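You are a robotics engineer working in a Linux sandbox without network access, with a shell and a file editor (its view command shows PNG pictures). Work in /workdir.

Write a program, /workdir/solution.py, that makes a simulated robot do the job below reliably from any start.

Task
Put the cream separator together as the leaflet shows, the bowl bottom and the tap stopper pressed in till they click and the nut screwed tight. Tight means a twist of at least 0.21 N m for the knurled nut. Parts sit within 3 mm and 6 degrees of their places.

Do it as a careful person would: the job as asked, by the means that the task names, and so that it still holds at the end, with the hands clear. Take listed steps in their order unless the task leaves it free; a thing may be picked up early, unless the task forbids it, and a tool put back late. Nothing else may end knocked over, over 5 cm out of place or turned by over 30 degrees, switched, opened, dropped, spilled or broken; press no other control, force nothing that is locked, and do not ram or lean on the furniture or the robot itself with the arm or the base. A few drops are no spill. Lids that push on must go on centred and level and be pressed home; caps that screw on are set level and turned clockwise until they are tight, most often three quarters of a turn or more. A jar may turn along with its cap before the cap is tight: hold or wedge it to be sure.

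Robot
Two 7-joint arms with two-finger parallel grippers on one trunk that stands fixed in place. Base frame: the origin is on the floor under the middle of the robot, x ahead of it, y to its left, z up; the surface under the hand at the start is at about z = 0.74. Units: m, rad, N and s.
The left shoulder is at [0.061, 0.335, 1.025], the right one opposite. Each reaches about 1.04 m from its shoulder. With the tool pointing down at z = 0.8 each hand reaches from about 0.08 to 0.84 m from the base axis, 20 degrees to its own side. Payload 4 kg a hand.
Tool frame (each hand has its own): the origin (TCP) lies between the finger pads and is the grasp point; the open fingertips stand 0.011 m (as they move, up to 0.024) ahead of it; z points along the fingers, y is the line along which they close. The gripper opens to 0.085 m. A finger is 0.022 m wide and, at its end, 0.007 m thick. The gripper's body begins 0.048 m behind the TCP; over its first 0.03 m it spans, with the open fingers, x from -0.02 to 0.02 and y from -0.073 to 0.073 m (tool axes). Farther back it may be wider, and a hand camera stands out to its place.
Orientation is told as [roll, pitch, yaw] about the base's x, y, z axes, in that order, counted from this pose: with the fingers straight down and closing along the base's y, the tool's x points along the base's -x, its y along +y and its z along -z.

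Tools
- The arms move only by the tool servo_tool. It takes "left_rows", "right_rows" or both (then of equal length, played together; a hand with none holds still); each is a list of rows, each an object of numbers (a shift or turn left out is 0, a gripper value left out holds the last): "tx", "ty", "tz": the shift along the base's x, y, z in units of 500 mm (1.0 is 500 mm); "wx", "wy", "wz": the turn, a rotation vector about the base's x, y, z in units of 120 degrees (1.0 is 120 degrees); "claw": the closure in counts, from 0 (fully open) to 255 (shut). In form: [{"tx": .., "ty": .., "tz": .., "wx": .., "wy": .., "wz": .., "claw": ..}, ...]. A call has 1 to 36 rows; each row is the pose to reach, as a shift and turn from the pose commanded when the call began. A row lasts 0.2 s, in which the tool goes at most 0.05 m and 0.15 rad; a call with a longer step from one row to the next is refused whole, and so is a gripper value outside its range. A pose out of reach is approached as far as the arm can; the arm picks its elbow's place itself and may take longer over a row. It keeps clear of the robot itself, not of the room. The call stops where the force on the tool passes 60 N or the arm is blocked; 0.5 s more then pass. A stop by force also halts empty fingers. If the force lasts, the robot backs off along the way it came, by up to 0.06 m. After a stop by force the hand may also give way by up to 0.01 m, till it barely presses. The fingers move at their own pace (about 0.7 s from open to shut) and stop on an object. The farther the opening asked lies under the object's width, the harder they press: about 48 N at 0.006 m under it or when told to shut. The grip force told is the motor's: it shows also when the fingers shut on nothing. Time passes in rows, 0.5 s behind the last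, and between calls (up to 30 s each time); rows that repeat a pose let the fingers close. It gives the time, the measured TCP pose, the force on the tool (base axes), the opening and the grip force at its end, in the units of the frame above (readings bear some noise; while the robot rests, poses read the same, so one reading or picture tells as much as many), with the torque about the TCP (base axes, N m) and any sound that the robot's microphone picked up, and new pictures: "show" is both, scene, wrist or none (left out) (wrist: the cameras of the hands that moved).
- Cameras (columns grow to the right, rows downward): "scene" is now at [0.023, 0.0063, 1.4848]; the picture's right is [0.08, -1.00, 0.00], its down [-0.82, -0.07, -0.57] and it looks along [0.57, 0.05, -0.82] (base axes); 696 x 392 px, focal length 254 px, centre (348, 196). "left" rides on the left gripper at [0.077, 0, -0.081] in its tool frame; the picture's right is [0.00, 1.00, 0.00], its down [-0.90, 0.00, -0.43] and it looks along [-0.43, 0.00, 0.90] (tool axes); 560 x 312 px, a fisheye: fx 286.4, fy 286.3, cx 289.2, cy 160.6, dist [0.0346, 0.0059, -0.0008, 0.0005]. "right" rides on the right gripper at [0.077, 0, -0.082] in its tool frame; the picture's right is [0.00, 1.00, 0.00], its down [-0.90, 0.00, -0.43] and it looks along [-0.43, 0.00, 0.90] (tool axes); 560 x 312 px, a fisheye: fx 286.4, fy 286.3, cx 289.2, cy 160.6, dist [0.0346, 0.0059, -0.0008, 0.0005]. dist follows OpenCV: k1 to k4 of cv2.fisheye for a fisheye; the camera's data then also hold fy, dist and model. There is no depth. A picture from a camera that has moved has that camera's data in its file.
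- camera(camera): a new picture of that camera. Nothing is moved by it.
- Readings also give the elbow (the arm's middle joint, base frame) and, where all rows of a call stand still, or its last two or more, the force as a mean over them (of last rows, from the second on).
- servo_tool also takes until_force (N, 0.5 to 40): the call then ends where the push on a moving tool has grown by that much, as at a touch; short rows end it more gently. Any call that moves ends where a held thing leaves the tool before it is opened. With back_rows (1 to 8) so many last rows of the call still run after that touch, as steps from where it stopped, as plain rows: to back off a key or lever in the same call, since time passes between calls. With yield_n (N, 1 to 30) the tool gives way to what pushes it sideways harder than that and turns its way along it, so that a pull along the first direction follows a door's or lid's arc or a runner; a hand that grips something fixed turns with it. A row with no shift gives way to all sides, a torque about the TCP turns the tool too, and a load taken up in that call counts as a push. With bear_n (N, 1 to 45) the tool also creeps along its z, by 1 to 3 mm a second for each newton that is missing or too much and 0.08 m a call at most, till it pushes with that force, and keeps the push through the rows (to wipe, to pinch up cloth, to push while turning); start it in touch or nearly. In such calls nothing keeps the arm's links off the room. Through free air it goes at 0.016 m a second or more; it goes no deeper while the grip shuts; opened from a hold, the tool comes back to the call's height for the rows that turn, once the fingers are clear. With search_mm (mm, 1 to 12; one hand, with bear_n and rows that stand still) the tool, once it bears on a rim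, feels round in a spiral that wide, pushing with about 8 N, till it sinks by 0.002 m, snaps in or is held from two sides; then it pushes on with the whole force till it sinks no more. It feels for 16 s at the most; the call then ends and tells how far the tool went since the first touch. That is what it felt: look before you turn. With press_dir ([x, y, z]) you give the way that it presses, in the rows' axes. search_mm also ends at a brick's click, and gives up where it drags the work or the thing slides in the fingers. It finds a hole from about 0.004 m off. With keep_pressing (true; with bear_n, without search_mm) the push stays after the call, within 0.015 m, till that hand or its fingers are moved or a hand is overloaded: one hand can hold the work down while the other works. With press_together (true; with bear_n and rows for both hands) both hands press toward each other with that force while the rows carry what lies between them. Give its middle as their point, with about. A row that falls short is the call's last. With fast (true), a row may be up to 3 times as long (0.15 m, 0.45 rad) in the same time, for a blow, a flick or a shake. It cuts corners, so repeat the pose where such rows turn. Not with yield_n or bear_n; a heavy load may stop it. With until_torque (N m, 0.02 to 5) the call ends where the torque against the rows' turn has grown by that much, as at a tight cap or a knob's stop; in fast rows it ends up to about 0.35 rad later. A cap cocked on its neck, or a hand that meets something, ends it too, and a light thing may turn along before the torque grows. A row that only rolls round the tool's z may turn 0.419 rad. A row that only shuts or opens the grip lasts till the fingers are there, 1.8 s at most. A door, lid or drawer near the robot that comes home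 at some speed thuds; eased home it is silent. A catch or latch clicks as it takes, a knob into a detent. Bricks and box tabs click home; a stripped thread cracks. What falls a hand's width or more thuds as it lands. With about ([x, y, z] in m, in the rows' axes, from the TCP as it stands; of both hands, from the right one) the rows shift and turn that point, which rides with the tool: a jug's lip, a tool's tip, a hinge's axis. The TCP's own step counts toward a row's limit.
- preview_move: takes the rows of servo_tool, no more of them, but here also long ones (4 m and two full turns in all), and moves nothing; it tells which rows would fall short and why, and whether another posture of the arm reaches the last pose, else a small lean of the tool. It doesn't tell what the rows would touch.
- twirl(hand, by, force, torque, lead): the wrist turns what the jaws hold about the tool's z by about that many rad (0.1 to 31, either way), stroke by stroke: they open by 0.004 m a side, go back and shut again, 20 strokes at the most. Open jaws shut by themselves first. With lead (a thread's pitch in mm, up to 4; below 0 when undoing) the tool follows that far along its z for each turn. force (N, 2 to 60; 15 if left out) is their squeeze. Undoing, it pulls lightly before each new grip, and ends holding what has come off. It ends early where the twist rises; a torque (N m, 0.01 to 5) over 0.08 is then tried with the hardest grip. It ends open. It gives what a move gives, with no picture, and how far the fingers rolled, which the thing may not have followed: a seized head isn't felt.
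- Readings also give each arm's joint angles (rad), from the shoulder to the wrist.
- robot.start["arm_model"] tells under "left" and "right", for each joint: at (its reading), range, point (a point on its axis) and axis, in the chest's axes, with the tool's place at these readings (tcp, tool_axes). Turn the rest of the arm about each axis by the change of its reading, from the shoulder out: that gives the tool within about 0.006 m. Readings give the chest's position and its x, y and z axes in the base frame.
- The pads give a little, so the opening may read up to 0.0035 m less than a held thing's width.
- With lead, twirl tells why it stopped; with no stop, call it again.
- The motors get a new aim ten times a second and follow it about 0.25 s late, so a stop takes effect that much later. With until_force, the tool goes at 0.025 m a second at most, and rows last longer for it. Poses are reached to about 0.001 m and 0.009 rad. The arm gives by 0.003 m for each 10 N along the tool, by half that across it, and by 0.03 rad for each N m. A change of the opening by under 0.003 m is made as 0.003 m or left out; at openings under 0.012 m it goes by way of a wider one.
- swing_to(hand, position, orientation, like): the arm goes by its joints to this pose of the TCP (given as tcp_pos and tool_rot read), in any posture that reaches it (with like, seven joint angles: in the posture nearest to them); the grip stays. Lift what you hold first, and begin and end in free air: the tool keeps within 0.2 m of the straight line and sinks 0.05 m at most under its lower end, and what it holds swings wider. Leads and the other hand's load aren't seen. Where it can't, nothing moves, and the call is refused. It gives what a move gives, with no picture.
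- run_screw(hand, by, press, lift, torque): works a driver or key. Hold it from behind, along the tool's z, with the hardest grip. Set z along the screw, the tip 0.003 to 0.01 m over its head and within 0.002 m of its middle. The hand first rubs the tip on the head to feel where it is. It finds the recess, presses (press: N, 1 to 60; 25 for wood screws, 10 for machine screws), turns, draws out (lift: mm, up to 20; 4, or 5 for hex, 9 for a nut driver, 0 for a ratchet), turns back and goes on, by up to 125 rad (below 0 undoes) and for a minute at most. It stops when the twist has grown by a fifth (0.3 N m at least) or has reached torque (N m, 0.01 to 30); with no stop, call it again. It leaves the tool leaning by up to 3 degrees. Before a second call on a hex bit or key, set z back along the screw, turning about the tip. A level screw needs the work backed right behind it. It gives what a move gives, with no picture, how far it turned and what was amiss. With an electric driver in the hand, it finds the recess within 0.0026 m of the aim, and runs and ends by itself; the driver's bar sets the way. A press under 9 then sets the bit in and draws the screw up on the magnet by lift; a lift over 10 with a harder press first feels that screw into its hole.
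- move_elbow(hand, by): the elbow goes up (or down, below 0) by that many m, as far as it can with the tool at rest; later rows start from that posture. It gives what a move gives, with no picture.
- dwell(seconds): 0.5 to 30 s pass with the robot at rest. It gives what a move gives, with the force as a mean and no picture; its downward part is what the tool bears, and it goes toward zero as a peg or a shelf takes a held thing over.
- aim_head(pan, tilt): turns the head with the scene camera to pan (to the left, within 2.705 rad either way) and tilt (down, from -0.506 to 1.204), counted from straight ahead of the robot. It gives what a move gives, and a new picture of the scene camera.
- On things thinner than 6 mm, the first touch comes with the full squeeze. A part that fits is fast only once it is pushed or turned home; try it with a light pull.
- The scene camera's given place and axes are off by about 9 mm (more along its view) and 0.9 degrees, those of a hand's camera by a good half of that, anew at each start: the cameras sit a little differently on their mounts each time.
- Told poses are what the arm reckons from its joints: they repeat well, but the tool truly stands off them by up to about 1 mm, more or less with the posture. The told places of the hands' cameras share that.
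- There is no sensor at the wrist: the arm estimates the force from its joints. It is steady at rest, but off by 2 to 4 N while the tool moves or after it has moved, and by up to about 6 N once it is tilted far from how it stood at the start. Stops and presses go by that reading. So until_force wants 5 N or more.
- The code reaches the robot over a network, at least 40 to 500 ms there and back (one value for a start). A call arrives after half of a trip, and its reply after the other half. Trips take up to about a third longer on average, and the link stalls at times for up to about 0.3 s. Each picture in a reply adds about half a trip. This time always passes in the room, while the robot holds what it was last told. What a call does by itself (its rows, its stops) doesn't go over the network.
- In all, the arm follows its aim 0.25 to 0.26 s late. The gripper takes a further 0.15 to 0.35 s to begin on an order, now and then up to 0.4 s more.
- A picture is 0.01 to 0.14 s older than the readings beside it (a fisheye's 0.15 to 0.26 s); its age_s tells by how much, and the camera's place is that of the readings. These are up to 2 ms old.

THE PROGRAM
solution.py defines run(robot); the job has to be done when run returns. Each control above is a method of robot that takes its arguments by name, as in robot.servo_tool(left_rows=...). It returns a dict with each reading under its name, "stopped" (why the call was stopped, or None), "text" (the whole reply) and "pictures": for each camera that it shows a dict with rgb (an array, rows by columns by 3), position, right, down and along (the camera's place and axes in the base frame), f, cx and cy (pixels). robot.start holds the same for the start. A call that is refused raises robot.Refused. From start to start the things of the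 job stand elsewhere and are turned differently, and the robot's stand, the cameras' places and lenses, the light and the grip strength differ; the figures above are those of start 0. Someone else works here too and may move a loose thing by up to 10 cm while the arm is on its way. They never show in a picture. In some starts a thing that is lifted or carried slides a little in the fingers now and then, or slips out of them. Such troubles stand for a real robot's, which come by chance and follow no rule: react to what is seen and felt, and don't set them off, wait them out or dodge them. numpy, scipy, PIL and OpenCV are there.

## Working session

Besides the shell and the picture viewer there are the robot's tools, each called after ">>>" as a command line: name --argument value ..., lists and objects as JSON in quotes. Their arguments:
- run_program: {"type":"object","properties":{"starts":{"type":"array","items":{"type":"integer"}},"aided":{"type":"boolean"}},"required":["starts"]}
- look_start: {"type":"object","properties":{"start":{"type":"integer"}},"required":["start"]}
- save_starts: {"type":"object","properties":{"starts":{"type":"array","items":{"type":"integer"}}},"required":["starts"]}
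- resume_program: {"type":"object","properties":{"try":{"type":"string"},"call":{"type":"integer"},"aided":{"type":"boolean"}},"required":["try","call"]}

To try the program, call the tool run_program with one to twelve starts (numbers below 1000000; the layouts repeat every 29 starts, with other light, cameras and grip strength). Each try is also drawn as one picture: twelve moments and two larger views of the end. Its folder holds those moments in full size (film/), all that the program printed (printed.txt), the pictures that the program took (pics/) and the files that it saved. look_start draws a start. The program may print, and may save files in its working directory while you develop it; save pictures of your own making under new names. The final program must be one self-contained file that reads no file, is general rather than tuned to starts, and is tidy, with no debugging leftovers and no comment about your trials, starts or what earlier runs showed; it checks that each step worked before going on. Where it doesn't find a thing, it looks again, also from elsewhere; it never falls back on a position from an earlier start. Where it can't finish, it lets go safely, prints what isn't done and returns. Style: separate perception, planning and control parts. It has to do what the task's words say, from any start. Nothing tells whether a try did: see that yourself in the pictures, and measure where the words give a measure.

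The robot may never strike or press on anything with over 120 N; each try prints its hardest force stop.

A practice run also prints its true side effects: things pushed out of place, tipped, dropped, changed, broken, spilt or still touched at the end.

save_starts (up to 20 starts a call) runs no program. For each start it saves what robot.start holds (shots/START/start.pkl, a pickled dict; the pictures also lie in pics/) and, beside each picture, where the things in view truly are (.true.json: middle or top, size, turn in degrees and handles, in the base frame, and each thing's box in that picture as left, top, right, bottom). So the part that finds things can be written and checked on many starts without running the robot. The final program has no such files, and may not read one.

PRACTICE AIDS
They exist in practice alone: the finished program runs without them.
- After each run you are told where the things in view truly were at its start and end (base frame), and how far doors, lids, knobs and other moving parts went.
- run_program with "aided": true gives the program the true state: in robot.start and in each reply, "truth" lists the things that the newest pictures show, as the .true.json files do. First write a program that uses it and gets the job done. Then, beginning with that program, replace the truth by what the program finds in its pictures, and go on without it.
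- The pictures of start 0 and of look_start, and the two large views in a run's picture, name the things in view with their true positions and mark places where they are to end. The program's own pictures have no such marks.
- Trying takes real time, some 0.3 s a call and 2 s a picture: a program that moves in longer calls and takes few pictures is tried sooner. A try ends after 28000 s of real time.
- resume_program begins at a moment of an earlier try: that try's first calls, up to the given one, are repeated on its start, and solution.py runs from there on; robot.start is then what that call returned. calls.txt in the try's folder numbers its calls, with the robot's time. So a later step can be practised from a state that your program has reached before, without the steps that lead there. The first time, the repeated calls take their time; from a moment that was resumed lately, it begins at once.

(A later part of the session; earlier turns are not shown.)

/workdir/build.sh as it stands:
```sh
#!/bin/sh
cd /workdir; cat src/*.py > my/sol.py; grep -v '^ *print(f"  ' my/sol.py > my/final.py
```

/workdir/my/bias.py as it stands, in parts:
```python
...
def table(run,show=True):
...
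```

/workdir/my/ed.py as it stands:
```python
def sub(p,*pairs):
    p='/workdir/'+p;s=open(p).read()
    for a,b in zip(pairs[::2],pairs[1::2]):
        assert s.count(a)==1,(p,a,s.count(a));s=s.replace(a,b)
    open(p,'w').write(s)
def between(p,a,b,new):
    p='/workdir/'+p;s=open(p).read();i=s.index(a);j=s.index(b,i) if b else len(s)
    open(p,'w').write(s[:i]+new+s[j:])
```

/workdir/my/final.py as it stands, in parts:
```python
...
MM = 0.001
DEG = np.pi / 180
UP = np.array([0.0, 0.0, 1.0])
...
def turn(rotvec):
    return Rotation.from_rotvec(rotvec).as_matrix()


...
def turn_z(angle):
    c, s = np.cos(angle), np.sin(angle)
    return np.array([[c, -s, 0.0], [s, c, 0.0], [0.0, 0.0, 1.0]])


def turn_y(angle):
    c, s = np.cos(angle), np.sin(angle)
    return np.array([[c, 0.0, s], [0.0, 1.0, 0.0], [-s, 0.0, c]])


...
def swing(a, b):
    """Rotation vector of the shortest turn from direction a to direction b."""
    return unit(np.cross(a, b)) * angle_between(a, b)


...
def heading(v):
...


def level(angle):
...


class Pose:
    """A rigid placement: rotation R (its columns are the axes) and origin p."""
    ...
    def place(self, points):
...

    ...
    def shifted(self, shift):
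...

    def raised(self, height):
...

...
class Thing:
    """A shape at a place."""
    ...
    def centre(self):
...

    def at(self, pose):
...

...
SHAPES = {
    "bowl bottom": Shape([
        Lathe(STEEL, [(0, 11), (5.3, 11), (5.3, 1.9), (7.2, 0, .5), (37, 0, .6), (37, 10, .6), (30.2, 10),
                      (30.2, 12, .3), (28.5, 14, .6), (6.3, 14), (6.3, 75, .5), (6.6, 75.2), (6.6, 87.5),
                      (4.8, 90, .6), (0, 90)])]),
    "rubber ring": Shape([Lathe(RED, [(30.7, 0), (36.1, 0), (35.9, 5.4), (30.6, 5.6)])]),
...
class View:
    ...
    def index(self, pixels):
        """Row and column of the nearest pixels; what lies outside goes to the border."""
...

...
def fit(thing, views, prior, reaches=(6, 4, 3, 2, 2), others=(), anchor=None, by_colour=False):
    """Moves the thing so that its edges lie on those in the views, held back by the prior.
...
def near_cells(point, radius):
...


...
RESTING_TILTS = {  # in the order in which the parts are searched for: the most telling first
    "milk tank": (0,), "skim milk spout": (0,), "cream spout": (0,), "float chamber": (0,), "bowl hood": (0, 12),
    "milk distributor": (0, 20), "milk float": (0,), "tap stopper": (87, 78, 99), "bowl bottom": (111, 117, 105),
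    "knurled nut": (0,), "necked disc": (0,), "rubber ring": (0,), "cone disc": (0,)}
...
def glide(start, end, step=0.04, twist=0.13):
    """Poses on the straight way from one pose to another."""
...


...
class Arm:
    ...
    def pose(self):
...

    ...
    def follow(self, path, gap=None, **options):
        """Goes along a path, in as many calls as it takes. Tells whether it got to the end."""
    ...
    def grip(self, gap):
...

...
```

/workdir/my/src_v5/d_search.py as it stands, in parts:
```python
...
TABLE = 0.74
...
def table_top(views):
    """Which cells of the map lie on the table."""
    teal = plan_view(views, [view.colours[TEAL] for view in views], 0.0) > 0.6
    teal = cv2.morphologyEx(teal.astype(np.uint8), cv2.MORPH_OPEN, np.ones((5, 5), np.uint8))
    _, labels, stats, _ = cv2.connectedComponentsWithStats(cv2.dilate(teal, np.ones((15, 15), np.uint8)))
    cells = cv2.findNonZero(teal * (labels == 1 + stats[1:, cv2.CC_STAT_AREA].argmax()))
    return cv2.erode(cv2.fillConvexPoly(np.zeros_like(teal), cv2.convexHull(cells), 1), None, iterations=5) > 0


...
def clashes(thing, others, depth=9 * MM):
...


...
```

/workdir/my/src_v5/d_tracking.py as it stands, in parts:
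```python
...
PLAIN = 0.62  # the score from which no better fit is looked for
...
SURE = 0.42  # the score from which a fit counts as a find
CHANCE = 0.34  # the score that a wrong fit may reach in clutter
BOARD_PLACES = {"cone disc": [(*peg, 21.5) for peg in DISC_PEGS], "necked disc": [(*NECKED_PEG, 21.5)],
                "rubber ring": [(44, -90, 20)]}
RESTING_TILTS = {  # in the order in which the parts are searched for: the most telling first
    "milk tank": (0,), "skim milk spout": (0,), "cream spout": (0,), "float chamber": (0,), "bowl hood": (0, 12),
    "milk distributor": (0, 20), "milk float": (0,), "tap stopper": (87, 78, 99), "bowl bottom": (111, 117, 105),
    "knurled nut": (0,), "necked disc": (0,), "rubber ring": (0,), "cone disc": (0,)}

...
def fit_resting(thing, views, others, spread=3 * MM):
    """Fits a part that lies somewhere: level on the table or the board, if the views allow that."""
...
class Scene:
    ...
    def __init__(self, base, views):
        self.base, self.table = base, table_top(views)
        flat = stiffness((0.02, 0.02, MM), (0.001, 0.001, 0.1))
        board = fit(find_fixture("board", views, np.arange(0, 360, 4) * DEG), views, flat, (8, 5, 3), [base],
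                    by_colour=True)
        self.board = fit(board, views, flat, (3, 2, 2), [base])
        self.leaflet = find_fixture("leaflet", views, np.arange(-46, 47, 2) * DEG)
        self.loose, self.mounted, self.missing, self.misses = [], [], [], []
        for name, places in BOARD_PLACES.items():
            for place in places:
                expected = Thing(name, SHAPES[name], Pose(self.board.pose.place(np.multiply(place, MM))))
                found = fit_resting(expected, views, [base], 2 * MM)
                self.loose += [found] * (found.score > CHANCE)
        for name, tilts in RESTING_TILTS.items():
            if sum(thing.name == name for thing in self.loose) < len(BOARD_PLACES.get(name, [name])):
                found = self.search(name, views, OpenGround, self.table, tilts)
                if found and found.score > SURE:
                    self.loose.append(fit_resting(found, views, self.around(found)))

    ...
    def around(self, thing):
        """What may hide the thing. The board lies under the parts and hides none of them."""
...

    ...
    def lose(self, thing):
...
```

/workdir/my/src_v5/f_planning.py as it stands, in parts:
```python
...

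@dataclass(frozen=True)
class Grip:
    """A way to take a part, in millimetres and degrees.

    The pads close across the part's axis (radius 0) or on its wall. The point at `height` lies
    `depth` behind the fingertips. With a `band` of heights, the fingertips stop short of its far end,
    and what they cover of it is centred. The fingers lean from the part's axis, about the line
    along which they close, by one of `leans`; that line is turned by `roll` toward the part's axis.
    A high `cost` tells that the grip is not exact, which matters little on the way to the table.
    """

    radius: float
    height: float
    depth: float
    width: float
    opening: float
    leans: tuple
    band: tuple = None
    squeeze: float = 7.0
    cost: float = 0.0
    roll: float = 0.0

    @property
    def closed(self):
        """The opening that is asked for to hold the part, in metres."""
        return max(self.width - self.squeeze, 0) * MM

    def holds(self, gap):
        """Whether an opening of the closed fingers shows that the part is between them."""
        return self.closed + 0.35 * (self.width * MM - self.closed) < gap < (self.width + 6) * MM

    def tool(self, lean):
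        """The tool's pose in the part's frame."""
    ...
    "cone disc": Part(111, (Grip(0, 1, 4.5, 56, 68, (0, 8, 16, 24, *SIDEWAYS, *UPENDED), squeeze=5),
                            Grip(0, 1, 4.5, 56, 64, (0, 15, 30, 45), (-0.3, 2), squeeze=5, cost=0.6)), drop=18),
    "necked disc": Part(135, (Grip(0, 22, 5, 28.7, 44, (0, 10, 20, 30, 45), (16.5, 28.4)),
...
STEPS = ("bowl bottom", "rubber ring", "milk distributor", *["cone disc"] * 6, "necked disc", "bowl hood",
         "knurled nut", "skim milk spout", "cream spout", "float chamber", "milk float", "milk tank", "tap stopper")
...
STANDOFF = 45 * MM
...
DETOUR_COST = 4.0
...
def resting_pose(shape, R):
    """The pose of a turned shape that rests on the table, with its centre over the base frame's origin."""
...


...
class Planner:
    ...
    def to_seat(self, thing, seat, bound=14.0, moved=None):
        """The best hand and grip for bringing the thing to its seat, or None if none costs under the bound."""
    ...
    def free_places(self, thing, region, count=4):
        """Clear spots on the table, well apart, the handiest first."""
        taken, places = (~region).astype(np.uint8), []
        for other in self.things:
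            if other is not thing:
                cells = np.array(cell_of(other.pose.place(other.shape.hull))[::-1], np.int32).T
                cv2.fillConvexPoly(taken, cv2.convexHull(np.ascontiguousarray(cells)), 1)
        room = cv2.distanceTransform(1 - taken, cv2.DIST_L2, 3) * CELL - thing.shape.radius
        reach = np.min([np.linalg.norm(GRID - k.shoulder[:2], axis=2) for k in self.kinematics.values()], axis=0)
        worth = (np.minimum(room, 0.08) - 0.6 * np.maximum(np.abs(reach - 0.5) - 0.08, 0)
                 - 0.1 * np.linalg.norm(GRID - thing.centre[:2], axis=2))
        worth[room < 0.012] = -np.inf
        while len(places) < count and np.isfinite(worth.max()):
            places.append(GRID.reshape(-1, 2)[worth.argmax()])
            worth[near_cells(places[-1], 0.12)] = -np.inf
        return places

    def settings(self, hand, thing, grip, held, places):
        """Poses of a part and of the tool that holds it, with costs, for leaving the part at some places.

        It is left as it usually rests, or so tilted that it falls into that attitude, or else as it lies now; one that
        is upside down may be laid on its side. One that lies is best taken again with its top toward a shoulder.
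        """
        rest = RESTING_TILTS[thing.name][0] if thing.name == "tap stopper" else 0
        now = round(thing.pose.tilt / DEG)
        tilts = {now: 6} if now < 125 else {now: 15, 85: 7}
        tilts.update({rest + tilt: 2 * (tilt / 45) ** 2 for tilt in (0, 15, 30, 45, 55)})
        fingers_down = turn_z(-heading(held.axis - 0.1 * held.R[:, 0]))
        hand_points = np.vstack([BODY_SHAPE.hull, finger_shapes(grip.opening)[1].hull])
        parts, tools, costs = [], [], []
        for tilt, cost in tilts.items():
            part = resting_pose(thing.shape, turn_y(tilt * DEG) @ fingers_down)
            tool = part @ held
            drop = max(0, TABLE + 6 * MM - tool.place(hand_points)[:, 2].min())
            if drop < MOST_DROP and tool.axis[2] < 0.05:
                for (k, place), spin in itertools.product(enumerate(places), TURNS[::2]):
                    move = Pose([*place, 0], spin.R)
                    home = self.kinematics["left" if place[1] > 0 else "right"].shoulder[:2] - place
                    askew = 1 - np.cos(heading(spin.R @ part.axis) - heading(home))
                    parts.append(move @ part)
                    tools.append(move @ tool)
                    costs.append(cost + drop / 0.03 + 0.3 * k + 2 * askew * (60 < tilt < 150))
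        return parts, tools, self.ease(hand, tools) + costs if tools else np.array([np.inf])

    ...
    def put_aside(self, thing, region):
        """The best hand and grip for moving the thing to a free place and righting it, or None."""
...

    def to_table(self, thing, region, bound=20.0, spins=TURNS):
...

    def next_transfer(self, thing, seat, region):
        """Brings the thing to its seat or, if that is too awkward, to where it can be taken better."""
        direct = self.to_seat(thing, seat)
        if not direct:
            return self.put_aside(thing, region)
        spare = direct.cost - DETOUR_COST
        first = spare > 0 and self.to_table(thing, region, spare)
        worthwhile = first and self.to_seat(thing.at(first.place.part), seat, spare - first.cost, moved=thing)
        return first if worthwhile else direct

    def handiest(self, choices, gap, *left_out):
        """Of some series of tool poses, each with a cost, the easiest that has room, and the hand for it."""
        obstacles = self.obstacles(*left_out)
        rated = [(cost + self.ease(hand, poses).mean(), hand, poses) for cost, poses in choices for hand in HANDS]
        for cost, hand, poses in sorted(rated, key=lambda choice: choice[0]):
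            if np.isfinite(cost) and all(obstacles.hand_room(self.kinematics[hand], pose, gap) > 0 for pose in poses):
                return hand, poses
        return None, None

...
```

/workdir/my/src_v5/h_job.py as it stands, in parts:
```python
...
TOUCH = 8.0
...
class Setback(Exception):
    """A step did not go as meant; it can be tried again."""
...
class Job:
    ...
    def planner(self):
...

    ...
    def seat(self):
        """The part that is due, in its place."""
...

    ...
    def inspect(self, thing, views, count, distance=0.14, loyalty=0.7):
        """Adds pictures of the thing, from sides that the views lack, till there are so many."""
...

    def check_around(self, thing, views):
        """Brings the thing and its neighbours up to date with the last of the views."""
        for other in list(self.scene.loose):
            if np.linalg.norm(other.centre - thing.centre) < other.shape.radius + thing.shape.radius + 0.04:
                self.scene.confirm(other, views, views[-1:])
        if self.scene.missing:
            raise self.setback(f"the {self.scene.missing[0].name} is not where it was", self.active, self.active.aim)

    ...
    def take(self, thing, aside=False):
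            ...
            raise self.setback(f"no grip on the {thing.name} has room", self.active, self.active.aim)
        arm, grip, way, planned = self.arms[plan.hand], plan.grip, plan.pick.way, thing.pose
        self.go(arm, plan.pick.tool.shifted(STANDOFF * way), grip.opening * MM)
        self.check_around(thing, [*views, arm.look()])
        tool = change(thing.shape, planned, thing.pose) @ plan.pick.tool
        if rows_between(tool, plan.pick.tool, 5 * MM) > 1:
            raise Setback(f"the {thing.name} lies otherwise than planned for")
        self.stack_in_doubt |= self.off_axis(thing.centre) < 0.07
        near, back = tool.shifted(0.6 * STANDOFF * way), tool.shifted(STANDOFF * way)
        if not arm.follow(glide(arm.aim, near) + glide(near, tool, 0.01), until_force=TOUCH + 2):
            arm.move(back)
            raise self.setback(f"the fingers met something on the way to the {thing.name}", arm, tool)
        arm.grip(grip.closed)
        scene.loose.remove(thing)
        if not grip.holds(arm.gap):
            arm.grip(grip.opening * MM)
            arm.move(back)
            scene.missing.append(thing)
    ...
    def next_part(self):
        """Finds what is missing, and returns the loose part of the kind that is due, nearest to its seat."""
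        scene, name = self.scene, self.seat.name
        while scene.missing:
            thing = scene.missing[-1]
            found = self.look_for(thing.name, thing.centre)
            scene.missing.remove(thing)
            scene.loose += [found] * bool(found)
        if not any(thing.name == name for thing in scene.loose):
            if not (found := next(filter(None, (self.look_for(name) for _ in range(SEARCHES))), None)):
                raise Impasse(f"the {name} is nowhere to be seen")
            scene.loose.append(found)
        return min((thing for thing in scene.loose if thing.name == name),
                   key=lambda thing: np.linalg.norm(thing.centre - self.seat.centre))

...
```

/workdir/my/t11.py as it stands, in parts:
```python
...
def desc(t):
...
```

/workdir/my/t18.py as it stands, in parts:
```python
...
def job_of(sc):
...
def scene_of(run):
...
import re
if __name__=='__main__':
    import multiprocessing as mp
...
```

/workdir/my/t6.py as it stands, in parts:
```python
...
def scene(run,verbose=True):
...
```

```bash
cd /workdir/my; L=../runs/033_start2050/log.txt; sed -n "88,116p" $L | cut -c1-560; grep -h "pressed" ../runs/0{27,29,33}_*/log.txt | sort | uniq -c | awk '{print $3,$4,$6}' | sort | uniq -c; grep -h -A0 "bear_n': [234]" ../runs/0{27,29,33}_*/log.txt | grep -o "bear_n': [0-9]*\|F\[[^]]*\]\|heard: [a-z]*" | paste -sd' ' | fold -w 200 | head -30
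```

```text
   held bowl bottom s0.25 d[-0.1 -0.5 -0.1] r[1.  0.3 1.2] 
95 t211 w546 servo_tool right {'right_rows': 1} p[565.6  56.2 893.5] F[ 3.4  0.1 -2.4] g13.5  
96 t213 w549 servo_tool right {'right_rows': 4, 'until_force': 8.0} p[565.5  56.1 875.4] F[ 3.8 -0.9 -0.3] g13.5 STOP stopped in row 4 (right hand): the force on the tool changed by as much as was asked; the  
##   bowl bottom: rests 1.4 mm over its place
97 t214 w551 servo_tool right {'right_rows': 1} p[565.4  56.2 875.4] F[ 4.  -1.   0.2] g13.5  
98 t215 w552 servo_tool right {'right_rows': 1} p[565.4  56.2 875.3] F[ 3.8 -0.9 -0.2] g31.5  
99 t216 w553 servo_tool right {'right_rows': 3} p[565.1  56.2 920.3] F[ 1.6 -0.5 -1.9] g31.5  
100 t217 w555 servo_tool right {'right_rows': 2} p[565.2  56.2 920.1] F[ 1.7 -0.6 -1.9] g31.5  
102 t222 w561 servo_tool right {'right_rows': 17} p[557.1  18.9 996.2] F[-1.7 -1.5  0.8] g85.3  
103 t223 w567 servo_tool right {'right_rows': 2} p[557.5  18.8 995.6] F[-0.9 -1.8  0.8] g85.3  
##   bowl bottom: seen at [ 0.3 -0.2  0.9] tilt 0.2 yaw -0.0 score 0.62
105 t227 w575 servo_tool right {'right_rows': 14} p[ 469.5 -500.5 1139.8] F[-0.1 -1.3  0.6] g85.3  
106 t230 w576 swing_to right {} p[ 470.1 -499.8 1139.6] F[-1.4 -0.3 -0.4] g85.3  
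107 t234 w580 servo_tool left {'left_rows': 13} p[575.7  50.7 993. ] F[ 0.1  0.1 -0.3] g85.3  
108 t236 w582 servo_tool left {'left_rows': 1} p[575.8  49.7 991.8] F[ 0.4 -0.1  0.5] g0.0  
109 t239 w584 servo_tool left {'left_rows': 12, 'until_force': 8.0} p[575.8  49.6 947.4] F[0.7 0.4 2.6] g0.0 STOP stopped in row 11 (left hand): the force on the tool changed by as much as was asked; the  
110 t242 w587 servo_tool left {'left_rows': 8, 'bear_n': 20, 'press_dir': [0.0022950632626399362, 0.0009912524779606747, -0.9999968750461901]} p[577.2  48.8 946.2] F[ 1.5 -0.4  0.5] g0.0 STOP stopped in row 8 (left hand): the force on the tool passed its limit at 60 N (the readings heard: snap stops so far: 1, the hardest at 60 N
##   pressed 20: -0.9 True
111 t244 w589 servo_tool left {'left_rows': 4} p[575.5  50.  992.1] F[ 1.1  1.  -2.5] g0.0  stops so far: 1, the hardest at 60 N
112 t245 w591 servo_tool left {'left_rows': 2} p[543.8  67.7 997. ] F[ 0.5  0.7 -1.3] g85.3  stops so far: 1, the hardest at 60 N
113 t246 w592 servo_tool left {'left_rows': 2} p[543.9  67.2 997. ] F[ 0.7  1.3 -1.4] g85.3  stops so far: 1, the hardest at 60 N
115 t250 w599 servo_tool left {'left_rows': 17} p[ 575.2   55.8 1001.8] F[-0.3  0.2 -0.1] g85.3  stops so far: 1, the hardest at 60 N
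116 t251 w600 servo_tool left {'left_rows': 2} p[ 575.2   55.9 1001.9] F[-0.3  0.3 -0.1] g85.3  stops so far: 1, the hardest at 60 N
##   bowl bottom: seen at [-0.1  0.1  0.4] tilt 0.1 yaw -0.0 score 0.81
== step 1 after call 117
118 t256 w606 servo_tool left {'left_rows': 13} p[ 470.   499.7 1139.9] F[ 0.4 -1.1 -1.5] g85.3  stops so far: 1, the hardest at 60 N
119 t258 w608 swing_to left {} p[ 470.   499.8 1140.1] F[ 0.8 -0.8  0.5] g85.3  stops so far: 1, the hardest at 60 N
120 t260 w610 servo_tool right {'right_rows': 8} p[ 581.3 -314.8  917.8] F[-0.7 -1.7  1.8] g85.3  stops so far: 1, the hardest at 60 N
121 t261 w610 servo_tool right {'right_rows': 2} p[ 580.4 -315.3  917.5] F[-0.8 -2.6  0.4] g85.3  stops so far: 1, the hardest at 60 N
     21 pressed 20: False
     23 pressed 20: True
     21 pressed 32: True
bear_n': 20 F[-3.3 -2.  19.5] bear_n': 32 F[-6.5 -3.1 31.7] heard: snap bear_n': 20 F[-0.3 -2.1 19.5] heard: snap bear_n': 20 F[-4.3  2.6 19.8] heard: snap bear_n': 20 F[-0.5  0.8 20. ] heard: snap be
ar_n': 20 F[-4.2  1.8 20.5] heard: snap bear_n': 20 F[-2.9  1.  19.6] bear_n': 32 F[-4.7  2.5 32.4] heard: snap bear_n': 20 F[-3.4  1.  20.1] bear_n': 32 F[-6.3  3.4 32.1] heard: snap bear_n': 20 F[-2
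.8  0.9 18.9] heard: snap bear_n': 20 F[-5.3 -1.3 20.4] heard: snap bear_n': 20 F[-2.6  0.  20.2] bear_n': 32 F[-1.2  1.2 31. ] heard: snap bear_n': 20 F[-2.1  2.1 19.3] bear_n': 32 F[-5.6  3.8 33. ] 
heard: snap bear_n': 20 F[-1.6  1.8 19.9] heard: snap bear_n': 20 F[-3.7 -2.4 20.6] heard: snap bear_n': 20 F[-2.1 -0.3 20.6] bear_n': 32 F[-2.6 -1.5 32. ] heard: snap bear_n': 20 F[-4.5  0.  20.9] be
ar_n': 32 F[-5.8  1.3 31.6] heard: snap bear_n': 20 F[-1.6  1.4 20.4] bear_n': 32 F[-4.3  3.1 31.8] heard: snap bear_n': 20 F[-3.5 -2.3 20.2] bear_n': 32 F[-7.3 -4.  32.4] heard: snap bear_n': 20 F[-2
.5 -0.6 19.5] heard: snap bear_n': 20 F[-2.2 -1.  20.4] bear_n': 32 F[-6.   3.  31.4] heard: snap bear_n': 20 F[-4.9  3.6 20. ] heard: snap bear_n': 20 F[ 0.2  2.7 20. ] bear_n': 32 F[-3.4  4.9 31.9] 
heard: snap bear_n': 20 F[-0.4  0.  19.5] bear_n': 32 F[-4.9  3.6 31.2] heard: snap bear_n': 20 F[-1.8  1.4 20.6] heard: snap bear_n': 20 F[-3.9  2.  19.9] heard: snap bear_n': 20 F[-0.3 -0.6 19.1] he
ard: snap bear_n': 20 F[-3.9 -0.2 19.7] bear_n': 32 F[-7.1 -1.2 31.4] heard: snap bear_n': 20 F[ 1.1  1.3 21.1] heard: snap bear_n': 20 F[-0.5  0.1 20. ] bear_n': 32 F[-7.6  2.3 31.7] heard: snap bear
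_n': 20 F[-0.1  1.3 19.4] heard: snap bear_n': 20 F[-1.2 -0.2 20.1] bear_n': 32 F[-5.6 -3.6 31.8] heard: snap bear_n': 20 F[-1.1  1.8 20.7] bear_n': 32 F[-3.   2.9 32.4] heard: snap bear_n': 20 F[-5.2
  4.1 20.3] heard: snap bear_n': 20 F[-1.2  0.2 20.2] heard: snap bear_n': 20 F[-2.  -3.1 19.8] heard: snap bear_n': 20 F[ 0.1 -0.2 19.2] heard: snap bear_n': 20 F[-4.1  1.4 19.6] heard: snap bear_n':
 20 F[-4.6  0.8 19.9] heard: snap bear_n': 20 F[-3.1  1.3 20.1] bear_n': 32 F[-6.   3.5 31.3] heard: snap bear_n': 20 F[-3.7  2.6 20.1] heard: snap bear_n': 20 F[ 1.5 -0.4  0.5] heard: snap bear_n': 2
0 F[ 0.2  0.4 19.7] heard: snap bear_n': 20 F[-2.1  0.1 18.8] bear_n': 32 F[-3.6  2.9 30.8] heard: snap bear_n': 20 F[-1.7  1.5 21.1] bear_n': 32 F[-2.1  2.3 31.5] heard: snap bear_n': 20 F[-5.2  3.1 
19.4] heard: snap bear_n': 20 F[-1.8 -0.1 19. ] bear_n': 32 F[-3.6  0.7 31.9] heard: snap bear_n': 20 F[-2.2  1.2 19.9] heard: snap bear_n': 20 F[-1.   2.7 20.1] bear_n': 32 F[-4.4  4.7 31.1] heard: s
nap bear_n': 20 F[-7.5  2.1 20.4] heard: snap bear_n': 20 F[-3.1  2.6 19.8] bear_n': 32 F[-6.4  7.8 31.9] heard: snap bear_n': 20 F[-1.3 -2.7 19. ] heard: snap bear_n': 20 F[-6.7 -3.9 20.1] heard: sna
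p bear_n': 20 F[-1.3 -0.8 19.9] bear_n': 32 F[-2.  -3.8 32.1] heard: snap bear_n': 20 F[-1.   0.6 19.5] bear_n': 32 F[ 0.7 -1.7 31. ] heard: snap bear_n': 20 F[ 0.5  0.7 20.4] bear_n': 32 F[-4.2  3.5 
31.7] heard: snap bear_n': 20 F[ 0.3  0.5 20.3] bear_n': 32 F[ 0.2  2.1 32.1] heard: snap bear_n': 20 F[-3.3  1.6 20.1] bear_n': 32 F[-6.4  4.4 31.6] heard: snap bear_n': 20 F[-1.1 -0.3 20.1] heard: s
nap bear_n': 20 F[-5.7  2.1 20.1] heard: snap bear_n': 20 F[-3.2  3.5 19.9] heard: snap
```

```bash
cd /workdir/my; python - <<'E'
from ed import *
sub('src/d_search.py',"    return cv2.erode(cv2.fillConvexPoly(np.zeros_like(teal), cv2.convexHull(cells), 1), None, iterations=5) > 0",
"    return cv2.dilate(cv2.fillConvexPoly(np.zeros_like(teal), cv2.convexHull(cells), 1), None) > 0")
sub('src/f_planning.py',"        taken, places = (~region).astype(np.uint8), []",
"        taken, places = cv2.dilate((~region).astype(np.uint8), None, iterations=6), []",
"""    A high `cost` tells that the grip is not exact, which matters little on the way to the table.
""","""    A high `cost` tells that the grip is not exact, which matters little on the way to the table. To get
    hold of a thin rim that lies on the ground, the fingertips are sent lower by `sink`, so that they brush it.
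""",
"    roll: float = 0.0\n\n    @property\n    def closed","    roll: float = 0.0\n    sink: float = 0.0\n\n    @property\n    def closed",
"Grip(0, 1, 4.5, 56, 64, (0, 15, 30, 45), (-0.3, 2), squeeze=5, cost=0.6)), drop=18),",
"Grip(0, 1, 4.5, 56, 64, (0, 15, 30, 45), (1, 3), squeeze=5, cost=0.6, sink=2)), drop=18),")
sub('src/d_tracking.py',"""        self.board = fit(board, views, flat, (3, 2, 2), [base])
""","""        self.board = fit(board, views, flat, (3, 2, 2), [base])
        self.board.pose = Pose([*self.board.pose.p[:2], TABLE], turn_z(self.board.pose.yaw))
""")
sub('src/h_job.py',"""        if not arm.follow(glide(arm.aim, near) + glide(near, tool, 0.01), until_force=TOUCH + 2):""",
"""        if not arm.follow(glide(arm.aim, near) + glide(near, tool.raised(-grip.sink * MM), 0.01), until_force=TOUCH + 2):""",
"""        if not any(thing.name == name for thing in scene.loose):
            if not""","""        if not any(thing.name == name for thing in scene.loose):
            self.weed_out()
            if not""",
"""    def check_around(self, thing, views):""",
'''    def weed_out(self):
        """Has a close look at the parts that were seen only faintly, in case one was mistaken for another."""
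        for thing in [thing for thing in self.scene.loose if thing.score < PLAIN and thing.name not in BOARD_PLACES]:
            if fit_resting(thing, self.inspect(thing, [], 2), self.scene.around(thing)).score < SURE:
                self.scene.lose(thing)
                raise Setback(f"what seemed to be the {thing.name} is something else")

    def check_around(self, thing, views):''')
E
cd ..; ./build.sh; awk 'length>120' my/final.py
cat > my/t32.py <<'E'
# every part in every resting attitude on table and board: is there a way to its seat?
from t18 import *
ATT={'bowl bottom':(0,111),'rubber ring':(0,),'milk distributor':(0,110,180),'cone disc':(0,180),'necked disc':(0,117,180),'bowl hood':(0,90,132,180),'knurled nut':(0,90,180),
'skim milk spout':(0,90,180),'cream spout':(0,90,180),'float chamber':(0,90,180),'milk float':(0,150),'milk tank':(0,180),'tap stopper':(87,180)}
def one(a):
    run,nm=a;out=nm
    for tilt in ATT[nm]:
      for ground,yaw in(('table',40),('table',200),('board',100)):
        sc=scene_of(run);j=job_of(sc);k=len(STEPS)-1-STEPS[::-1].index(nm);sc.mounted=j.seats[:k]
        sc.loose=[t for t in sc.loose if t.name not in STEPS[:k+1]];sc.board.pose=Pose([*sc.board.pose.p[:2],TABLE],turn_z(sc.board.pose.yaw))
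        th=Thing(nm,SHAPES[nm],resting_pose(SHAPES[nm],turn_z(yaw*DEG)@turn_y(tilt*DEG)))
        if ground=='table': xy=j.planner.free_places(th.at(th.pose.shifted(np.array([.6,.2*(1 if yaw<100 else -1),0]))),sc.table)[0];th.pose=th.pose.shifted(np.r_[xy,0])
        else: th.pose=th.pose.shifted(sc.board.pose.place(np.array([.09,.075,.01]))-(0,0,TABLE))
        sc.loose=[t for t in sc.loose if not clashes(th,[t],-0.01) ] if ground=='board' else sc.loose
        sc.loose.append(th);o='';t0=time.process_time()
        for n in range(4):
            tr=j.planner.next_transfer(th,j.seat.pose,sc.table)
            if not tr:o+=' NONE';break
            o+=' '+desc(tr)
            if tr.final:break
            p=tr.place.part;t=p.tilt/DEG;o+=f' ->{t:.0f}'
            t=min(ATT[nm],key=lambda a:abs(a-t)) if t>56 or nm=='tap stopper' else 0
            th.pose=resting_pose(th.shape,turn(swing(p.axis,turn_z(heading(p.axis))@turn_y(t*DEG)@UP))@p.R).shifted(np.r_[th.at(p).centre[:2],0])
        out+=f'\n   {tilt} {ground}:{o} [{time.process_time()-t0:.0f}s]'
    print(out,flush=True)
if __name__=='__main__':
    import multiprocessing as mp
    cv2.setNumThreads(1)
    with mp.Pool(2) as p:p.map(one,[(sys.argv[1],n) for n in (sys.argv[2:] or ATT)],1)
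E
cd my; export OMP_NUM_THREADS=1 OPENBLAS_NUM_THREADS=1; time timeout 570 python t32.py 033_start2055
```

```text
        if not arm.follow(glide(arm.aim, near) + glide(near, tool.raised(-grip.sink * MM), 0.01), until_force=TOUCH + 2):
bowl bottom
   0 table: l c0.3 l0 t0 [0s]
   0 table: r c0.8 l15 t15 [0s]
   0 board: r c0.8 l15 t15 [0s]
   111 table: l c3.0 l82 t29 [0s]
   111 table: r c2.8 l74 t37 [0s]
   111 board: l c3.0 l90 t21 [1s]
rubber ring
   0 table: l c3.1 l42 t42 d4 [2s]
   0 table: r c3.4 l42 t42 d4 [2s]
   0 board: r c3.4 l42 t42 d4 [4s]
milk distributor
   0 table: l c0.4 l0 t0 [0s]
   0 table: r c0.9 l10 t10 [0s]
   0 board: r c0.9 l10 t10 [0s]
   110 table: l* c3.7 l105 t5 ->30 l c0.4 l0 t0 [1s]
   110 table: r* c3.4 l90 t20 ->30 r c0.9 l10 t10 [1s]
   110 board: r* c3.3 l90 t20 ->30 r c0.9 l10 t10 [2s]
   180 table: l* c7.9 l120 t60 ->55 l c0.4 l0 t0 [1s]
   180 table: r* c6.6 l120 t60 ->55 r c0.9 l10 t10 [1s]
   180 board: r* c8.8 l130 t50 d32 ->55 r c0.9 l10 t10 [2s]
necked disc
   0 table: l c0.2 l0 t0 [0s]
   0 table: r c0.7 l10 t10 [0s]
   0 board: r c0.7 l10 t10 [0s]
   117 table: l* c4.4 l90 t27 ->45 l c0.2 l0 t0 [0s]
   117 table: r* c3.6 l75 t42 d4 ->15 r c0.7 l10 t10 [0s]
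   117 board: r* c4.3 l90 t31 ->30 r c0.7 l10 t10 [1s]
   180 table: l* c8.0 l130 t50 d12 ->55 l c0.2 l0 t0 [1s]
   180 table: r* c8.9 l130 t50 d32 ->55 r c0.7 l10 t10 [0s]
   180 board: r* c9.1 l130 t50 d32 ->55 r c0.7 l10 t10 [1s]
bowl hood
   0 table: l c0.1 l0 t0 [0s]
   0 table: r c0.6 l10 t10 [0s]
   0 board: r c0.6 l10 t10 [0s]
   90 table: l* c2.9 l75 t15 ->15 l c0.1 l0 t0 [0s]
   90 table: r c1.9 l40 t52 [0s]
   90 board: r* c2.6 l75 t15 ->15 r c0.6 l10 t10 [4s]
   132 table: l* c5.5 l105 t27 d8 ->30 l c0.1 l0 t0 [0s]
   132 table: r* c4.3 l90 t42 ->30 r c0.6 l10 t10 [0s]
   132 board: r* c4.8 l90 t50 ->30 r c0.6 l10 t10 [1s]
   180 table: l* c7.4 l130 t50 d2 ->55 l c0.1 l0 t0 [1s]
   180 table: r* c7.6 l105 t75 d15 ->45 r c0.6 l10 t10 [0s]
   180 board: r* c7.5 l105 t75 d15 ->45 r c0.6 l10 t10 [1s]
cone disc
   0 table: l c2.2 l0 t0 [3s]
   0 table: r c2.8 l15 t15 [2s]
   0 board: r c2.7 l15 t15 [4s]
   180 table: l* c9.7 l120 t60 d34 ->55 l c2.2 l0 t0 [3s]
   180 table: r* c8.4 l120 t60 d34 ->55 r c2.8 l15 t15 [2s]
   180 board: r* c9.2 l120 t60 d34 ->55 r c2.7 l15 t15 [3s]
skim milk spout
   0 table: l c0.7 l12 t12 [2s]
   0 table: l c1.2 l24 t24 [1s]
   0 board: r c0.7 l12 t12 [1s]
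   90 table: l* c6.7 l120 t30 ->55 l c0.7 l12 t12 [4s]
   90 table: l c2.7 l36 t54 [1s]
   90 board: l c2.9 l36 t54 [2s]
   180 table: l* c8.3 l120 t60 ->55 l c1.8 l36 t36 [4s]
   180 table: l* c7.5 l130 t50 d2 ->55 l c1.1 l24 t24 [4s]
   180 board: l* c7.9 l120 t60 ->55 l c1.6 l24 t24 [6s]
knurled nut
   0 table: l c1.6 l0 t0 [0s]
   0 table: r* c1.3 l3 t3 ->15 r* c1.3 l3 t3 ->15 r* c1.3 l3 t3 ->15 r* c1.3 l3 t3 ->15 [7s]
   0 board: l c9.5 l3 t3 [4s]
   90 table: l* c2.2 l60 t30 d2 ->15 l c1.6 l0 t0 [1s]
   90 table: r* c1.9 l60 t30 d2 ->15 r* c1.3 l3 t3 ->15 r* c1.3 l3 t3 ->15 r* c1.3 l3 t3 ->15 [6s]
   90 board: r* c2.0 l75 t15 d3 ->15 r* c1.3 l3 t3 ->15 r* c1.3 l3 t3 ->15 r* c1.3 l3 t3 ->15 [7s]
   180 table: l* c11.2 l132 t48 d2 ->85 l* c3.2 l60 t30 d33 ->15 l c1.6 l0 t0 [3s]
   180 table: r* c9.9 l132 t48 d2 ->85 r* c2.8 l75 t21 d4 ->30 r* c1.1 l12 t12 ->15 r* c1.1 l12 t12 ->15 [5s]
   180 board: r* c10.3 l140 t40 d2 ->85 r* c1.9 l60 t30 d8 ->15 l c1.6 l0 t0 [2s]
float chamber
   0 table: l c0.1 l0 t0 [0s]
   0 table: l c0.1 l0 t0 [0s]
   0 board: r c0.3 l12 t12 [0s]
   90 table: l c3.3 l48 t50 [0s]
   90 table: l c2.0 l48 t44 [0s]
   90 board: l c5.2 l48 t50 [2s]
   180 table: l* c6.8 l120 t60 d3 ->45 l c0.1 l0 t0 [0s]
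   180 table: l* c6.8 l120 t60 d3 ->45 l c0.1 l0 t0 [0s]
   180 board: r* c7.0 l120 t60 d3 ->45 r c0.3 l12 t12 [0s]
milk float
   0 table: l c0.3 l0 t0 [0s]
   0 table: r c1.1 l20 t20 [0s]
   0 board: l c0.9 l10 t10 [0s]
   150 table: l* c7.2 l120 t30 d15 ->45 l c0.3 l0 t0 [0s]
   150 table: r* c5.2 l105 t46 ->45 r c1.1 l20 t20 [0s]
   150 board: r* c8.7 l130 t20 d32 ->55 r c1.1 l20 t20 [1s]
cream spout
   0 table: l c0.4 l0 t0 [1s]
   0 table: l c0.2 l0 t0 [1s]
   0 board: r c0.4 l12 t12 [1s]
   90 table: l* c2.0 l48 t42 ->15 l c0.4 l12 t12 [3s]
   90 table: l c4.7 l36 t73 [1s]
   90 board: r c3.8 l48 t44 [1s]
   180 table: l* c8.3 l130 t50 ->55 l c0.2 l0 t0 [2s]
   180 table: l* c8.3 l120 t60 ->55 l c0.2 l0 t0 [2s]
   180 board: l* c9.2 l120 t60 d27 ->55 l c0.4 l0 t0 [5s]
milk tank
   0 table: l c0.1 l0 t0 [0s]
   0 table: l c0.1 l0 t0 [0s]
   0 board: r c1.9 l24 t24 [2s]
   180 table: l* c7.1 l120 t60 d4 ->45 l c0.1 l0 t0 [1s]
   180 table: l* c7.1 l120 t60 d4 ->45 l c0.1 l0 t0 [1s]
   180 board: r* c11.4 l120 t60 d4 ->45 l c0.1 l0 t0 [3s]
tap stopper
   87 table: l c1.8 l58 t29 [0s]
   87 table: l c3.1 l66 t26 [0s]
   87 board: l* c1.0 l90 t15 ->87 l c3.6 l66 t26 [4s]
   180 table: l* c3.6 l130 t50 ->102 l c3.5 l66 t26 [1s]
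   180 table: l* c3.6 l130 t50 ->102 l c3.6 l66 t26 [1s]
   180 board: l* c3.9 l130 t50 ->102 l c3.7 l66 t26 [1s]
real	1m16.326s
user	2m26.243s
sys	0m1.757s
```

```bash
cd /workdir/my; python - <<'E'
from ed import *
between('src/f_planning.py',"    def next_transfer(","    def handiest(",'''    def detour(self, thing, seat, region, bound):
        """A transfer to a free place from which the thing gets to its seat, both for less than the bound; or None."""
        for _ in range(6):
            first = self.to_table(thing, region, min(bound, 20))
            if not first:
                break
            left = settled(thing.at(first.place.part))
            if self.to_seat(left, seat, min(bound - first.cost, 14), moved=thing):
                return first
            region = region & ~near_cells(left.centre, 0.15)
        return None

    def next_transfer(self, thing, seat, region):
        """Brings the thing to its seat or, if that is too awkward, to where it can be taken better."""
        direct = self.to_seat(thing, seat)
        spare = direct.cost - DETOUR_COST if direct else np.inf
        return spare > 0 and self.detour(thing, seat, region, spare) or direct or self.put_aside(thing, region)

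''')
sub('src/f_planning.py','''@dataclass
class Stop:''','''def rest_tilt(name):
    """The tilt, in degrees, in which a part is best left on the table."""
    return RESTING_TILTS[name][0] if name == "tap stopper" else 0


def settled(thing):
    """The thing as it comes to rest when it is let go on the table."""
    pose, rest = thing.pose, rest_tilt(thing.name) * DEG
    if abs(pose.tilt - rest) > 60 * DEG:
        return thing
    R = turn(level(heading(pose.axis) + np.pi / 2) * (rest - pose.tilt)) @ pose.R
    return thing.at(resting_pose(thing.shape, R).shifted(thing.centre * (1, 1, 0)))


@dataclass
class Stop:''',
'''        rest = RESTING_TILTS[thing.name][0] if thing.name == "tap stopper" else 0
        now = round(thing.pose.tilt / DEG)
''','''        rest, now = rest_tilt(thing.name), round(thing.pose.tilt / DEG)
''')
sub('src/h_job.py',"""        near, back = tool.shifted(0.6 * STANDOFF * way), tool.shifted(STANDOFF * way)
        if not arm.follow(glide(arm.aim, near) + glide(near, tool.raised(-grip.sink * MM), 0.01), until_force=TOUCH + 2):""",
"""        near, deep, back = tool.shifted(0.6 * STANDOFF * way), tool.raised(-grip.sink * MM), tool.shifted(STANDOFF * way)
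        if not arm.follow(glide(arm.aim, near) + glide(near, deep, 0.01), until_force=TOUCH + 2):""")
sub('src/h_job.py',"""        near, deep, back = tool.shifted(0.6 * STANDOFF * way), tool.raised(-grip.sink * MM), tool.shifted(STANDOFF * way)
""","""        near, back = (tool.shifted(share * STANDOFF * way) for share in (0.6, 1))
        deep = tool.raised(-grip.sink * MM)
""")
E
cd ..; ./build.sh; awk 'length>120' my/final.py; cd my; export OMP_NUM_THREADS=1 OPENBLAS_NUM_THREADS=1; time timeout 570 python t32.py 033_start2055 'knurled nut' 'tap stopper' 'cone disc' 'bowl bottom'; echo 033_start2055 8 "job.stack_in_doubt=False;sc=job.scene;th=[t for t in sc.loose if t.name=='cone disc'][0];sc.board.pose=Pose([*sc.board.pose.p[:2],TABLE],turn_z(sc.board.pose.yaw));job.last=10" > resume.txt; grep -n "^== step [89]" ../runs/033_start2055/log.txt; ls ../runs/033_start2055
```

```text
tap stopper
   87 table: l c1.8 l58 t29 [0s]
   87 table: l c3.1 l66 t26 [0s]
   87 board: l* c1.0 l90 t15 ->87 l c3.6 l66 t26 [5s]
   180 table: l* c3.6 l130 t50 ->102 l c3.5 l66 t26 [1s]
   180 table: l* c3.6 l130 t50 ->102 l c3.6 l66 t26 [1s]
   180 board: l* c3.9 l130 t50 ->102 l c3.7 l66 t26 [1s]
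cone disc
   0 table: l c2.2 l0 t0 [3s]
   0 table: r c2.8 l15 t15 [3s]
   0 board: r c2.7 l15 t15 [5s]
   180 table: l* c9.7 l120 t60 d34 ->55 l c2.2 l0 t0 [6s]
   180 table: r* c8.4 l120 t60 d34 ->55 r c2.8 l15 t15 [5s]
   180 board: r* c9.2 l120 t60 d34 ->55 r c2.7 l15 t15 [5s]
bowl bottom
   0 table: l c0.3 l0 t0 [0s]
   0 table: r c0.8 l15 t15 [0s]
   0 board: r c0.8 l15 t15 [0s]
   111 table: l c3.0 l82 t29 [0s]
   111 table: r c2.8 l74 t37 [0s]
   111 board: l c3.0 l90 t21 [1s]
knurled nut
   0 table: l c1.6 l0 t0 [0s]
   0 table: r* c0.9 l3 t3 d2 ->0 l c1.6 l0 t0 [5s]
   0 board: r* c0.9 l3 t3 d2 ->0 l c1.6 l0 t0 [7s]
   90 table: l* c2.2 l60 t30 d2 ->15 l c1.6 l0 t0 [1s]
   90 table: r* c1.8 l75 t15 d4 ->30 l c1.6 l0 t0 [1s]
   90 board: r* c2.0 l75 t15 d4 ->30 l c1.6 l0 t0 [4s]
   180 table: l* c11.2 l132 t48 d2 ->85 l* c3.2 l60 t30 d33 ->15 l c1.6 l0 t0 [14s]
   180 table: r* c9.9 l132 t48 d2 ->85 r* c2.8 l75 t21 d4 ->30 l c1.6 l0 t0 [3s]
   180 board: r* c10.3 l140 t40 d2 ->85 r* c1.9 l60 t30 d8 ->15 l c1.6 l0 t0 [11s]
328:== step 8 after call 296
507:== step 99 after call 398
510:== step 99 after call 399
calls.txt
film
film.png
fits.pkl
log.txt
pics
printed.txt
solution.py
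state00.pkl
state01.pkl
state02.pkl
state03.pkl
state04.pkl
state05.pkl
state06.pkl
state07.pkl
state08.pkl
state99.pkl
real	0m47.712s
user	1m22.662s
sys	0m0.898s
```

```bash
cd /workdir/my; echo 033_start2055 99 "job.stack_in_doubt=False;job.shunned=[];sc=job.scene;sc.board.pose=Pose([*sc.board.pose.p[:2],TABLE],turn_z(sc.board.pose.yaw));job.last=9" > resume.txt
```

```text
(no output)
```

>>> resume_program --try "033_start2055" --call 331 --aided true

```text
start 2055: the program ran to its end; ended at 2395 s after 719 calls; force stops 0; side effects: none; picture: runs/034_start2055/film.png
truly, at the start (base frame, m): rubber ring middle [0.618, -0.275, 0.762], turned -88.0 degrees; milk distributor middle [0.713, -0.062, 0.775], turned -171.0 degrees; cone disc middle [0.436, -0.101, 0.77], turned -88.0 degrees; cone disc middle [0.439, -0.191, 0.77], turned -88.0 degrees; cone disc middle [0.442, -0.281, 0.77], turned -88.0 degrees; cone disc middle [0.524, -0.098, 0.77], turned -88.0 degrees; cone disc middle [0.527, -0.188, 0.77], turned -88.0 degrees; cone disc middle [0.53, -0.278, 0.77], turned -88.0 degrees; necked disc middle [0.615, -0.185, 0.776], turned -88.0 degrees; bowl hood middle [0.703, -0.183, 0.781], turned -88.0 degrees; skim milk spout middle [0.806, 0.242, 0.774], turned -149.0 degrees; cream spout middle [0.486, 0.28, 0.758], turned 26.0 degrees; float chamber middle [0.528, 0.473, 0.76], turned -24.0 degrees; milk tank middle [0.718, 0.468, 0.786], turned -83.0 degrees; milk float middle [0.786, 0.065, 0.752], turned 129.0 degrees; bowl bottom middle [0.477, -0.405, 0.762], turned -149.0 degrees
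truly, at the end (base frame, m): rubber ring middle [0.625, 0.1, 0.845], turned -11.0 degrees; milk distributor middle [0.624, 0.1, 0.871], turned -158.0 degrees; cone disc middle [0.624, 0.1, 0.863], turned -62.0 degrees; cone disc middle [0.625, 0.099, 0.871], turned 1.0 degrees; cone disc middle [0.579, -0.065, 0.758], turned 31.0 degrees; cone disc middle [0.624, 0.1, 0.859], turned -65.0 degrees; cone disc middle [0.624, 0.099, 0.867], turned -61.0 degrees; cone disc middle [0.625, 0.1, 0.875], turned -38.0 degrees; necked disc middle [0.615, -0.185, 0.776], turned -88.0 degrees; bowl hood middle [0.703, -0.183, 0.781], turned -88.0 degrees; skim milk spout middle [0.806, 0.242, 0.774], turned -149.0 degrees; cream spout middle [0.486, 0.28, 0.758], turned 26.0 degrees; float chamber middle [0.528, 0.473, 0.76], turned -24.0 degrees; milk tank middle [0.718, 0.468, 0.786], turned -83.0 degrees; milk float middle [0.786, 0.065, 0.752], turned 129.0 degrees; bowl bottom middle [0.625, 0.1, 0.877], turned -75.0 degrees
Step 9: the fingers did not close on the cone disc.
Step 9: the cone disc slipped out of the fingers.
Step 9: the fingers did not close on the cone disc.
Step 9: the cone disc is not where it was.
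FAILED cone disc the cone disc is nowhere to be seen
Not mounted: cone disc, necked disc, bowl hood, knurled nut, skim milk spout, cream spout, float chamber, milk float, milk tank, tap stopper.
```

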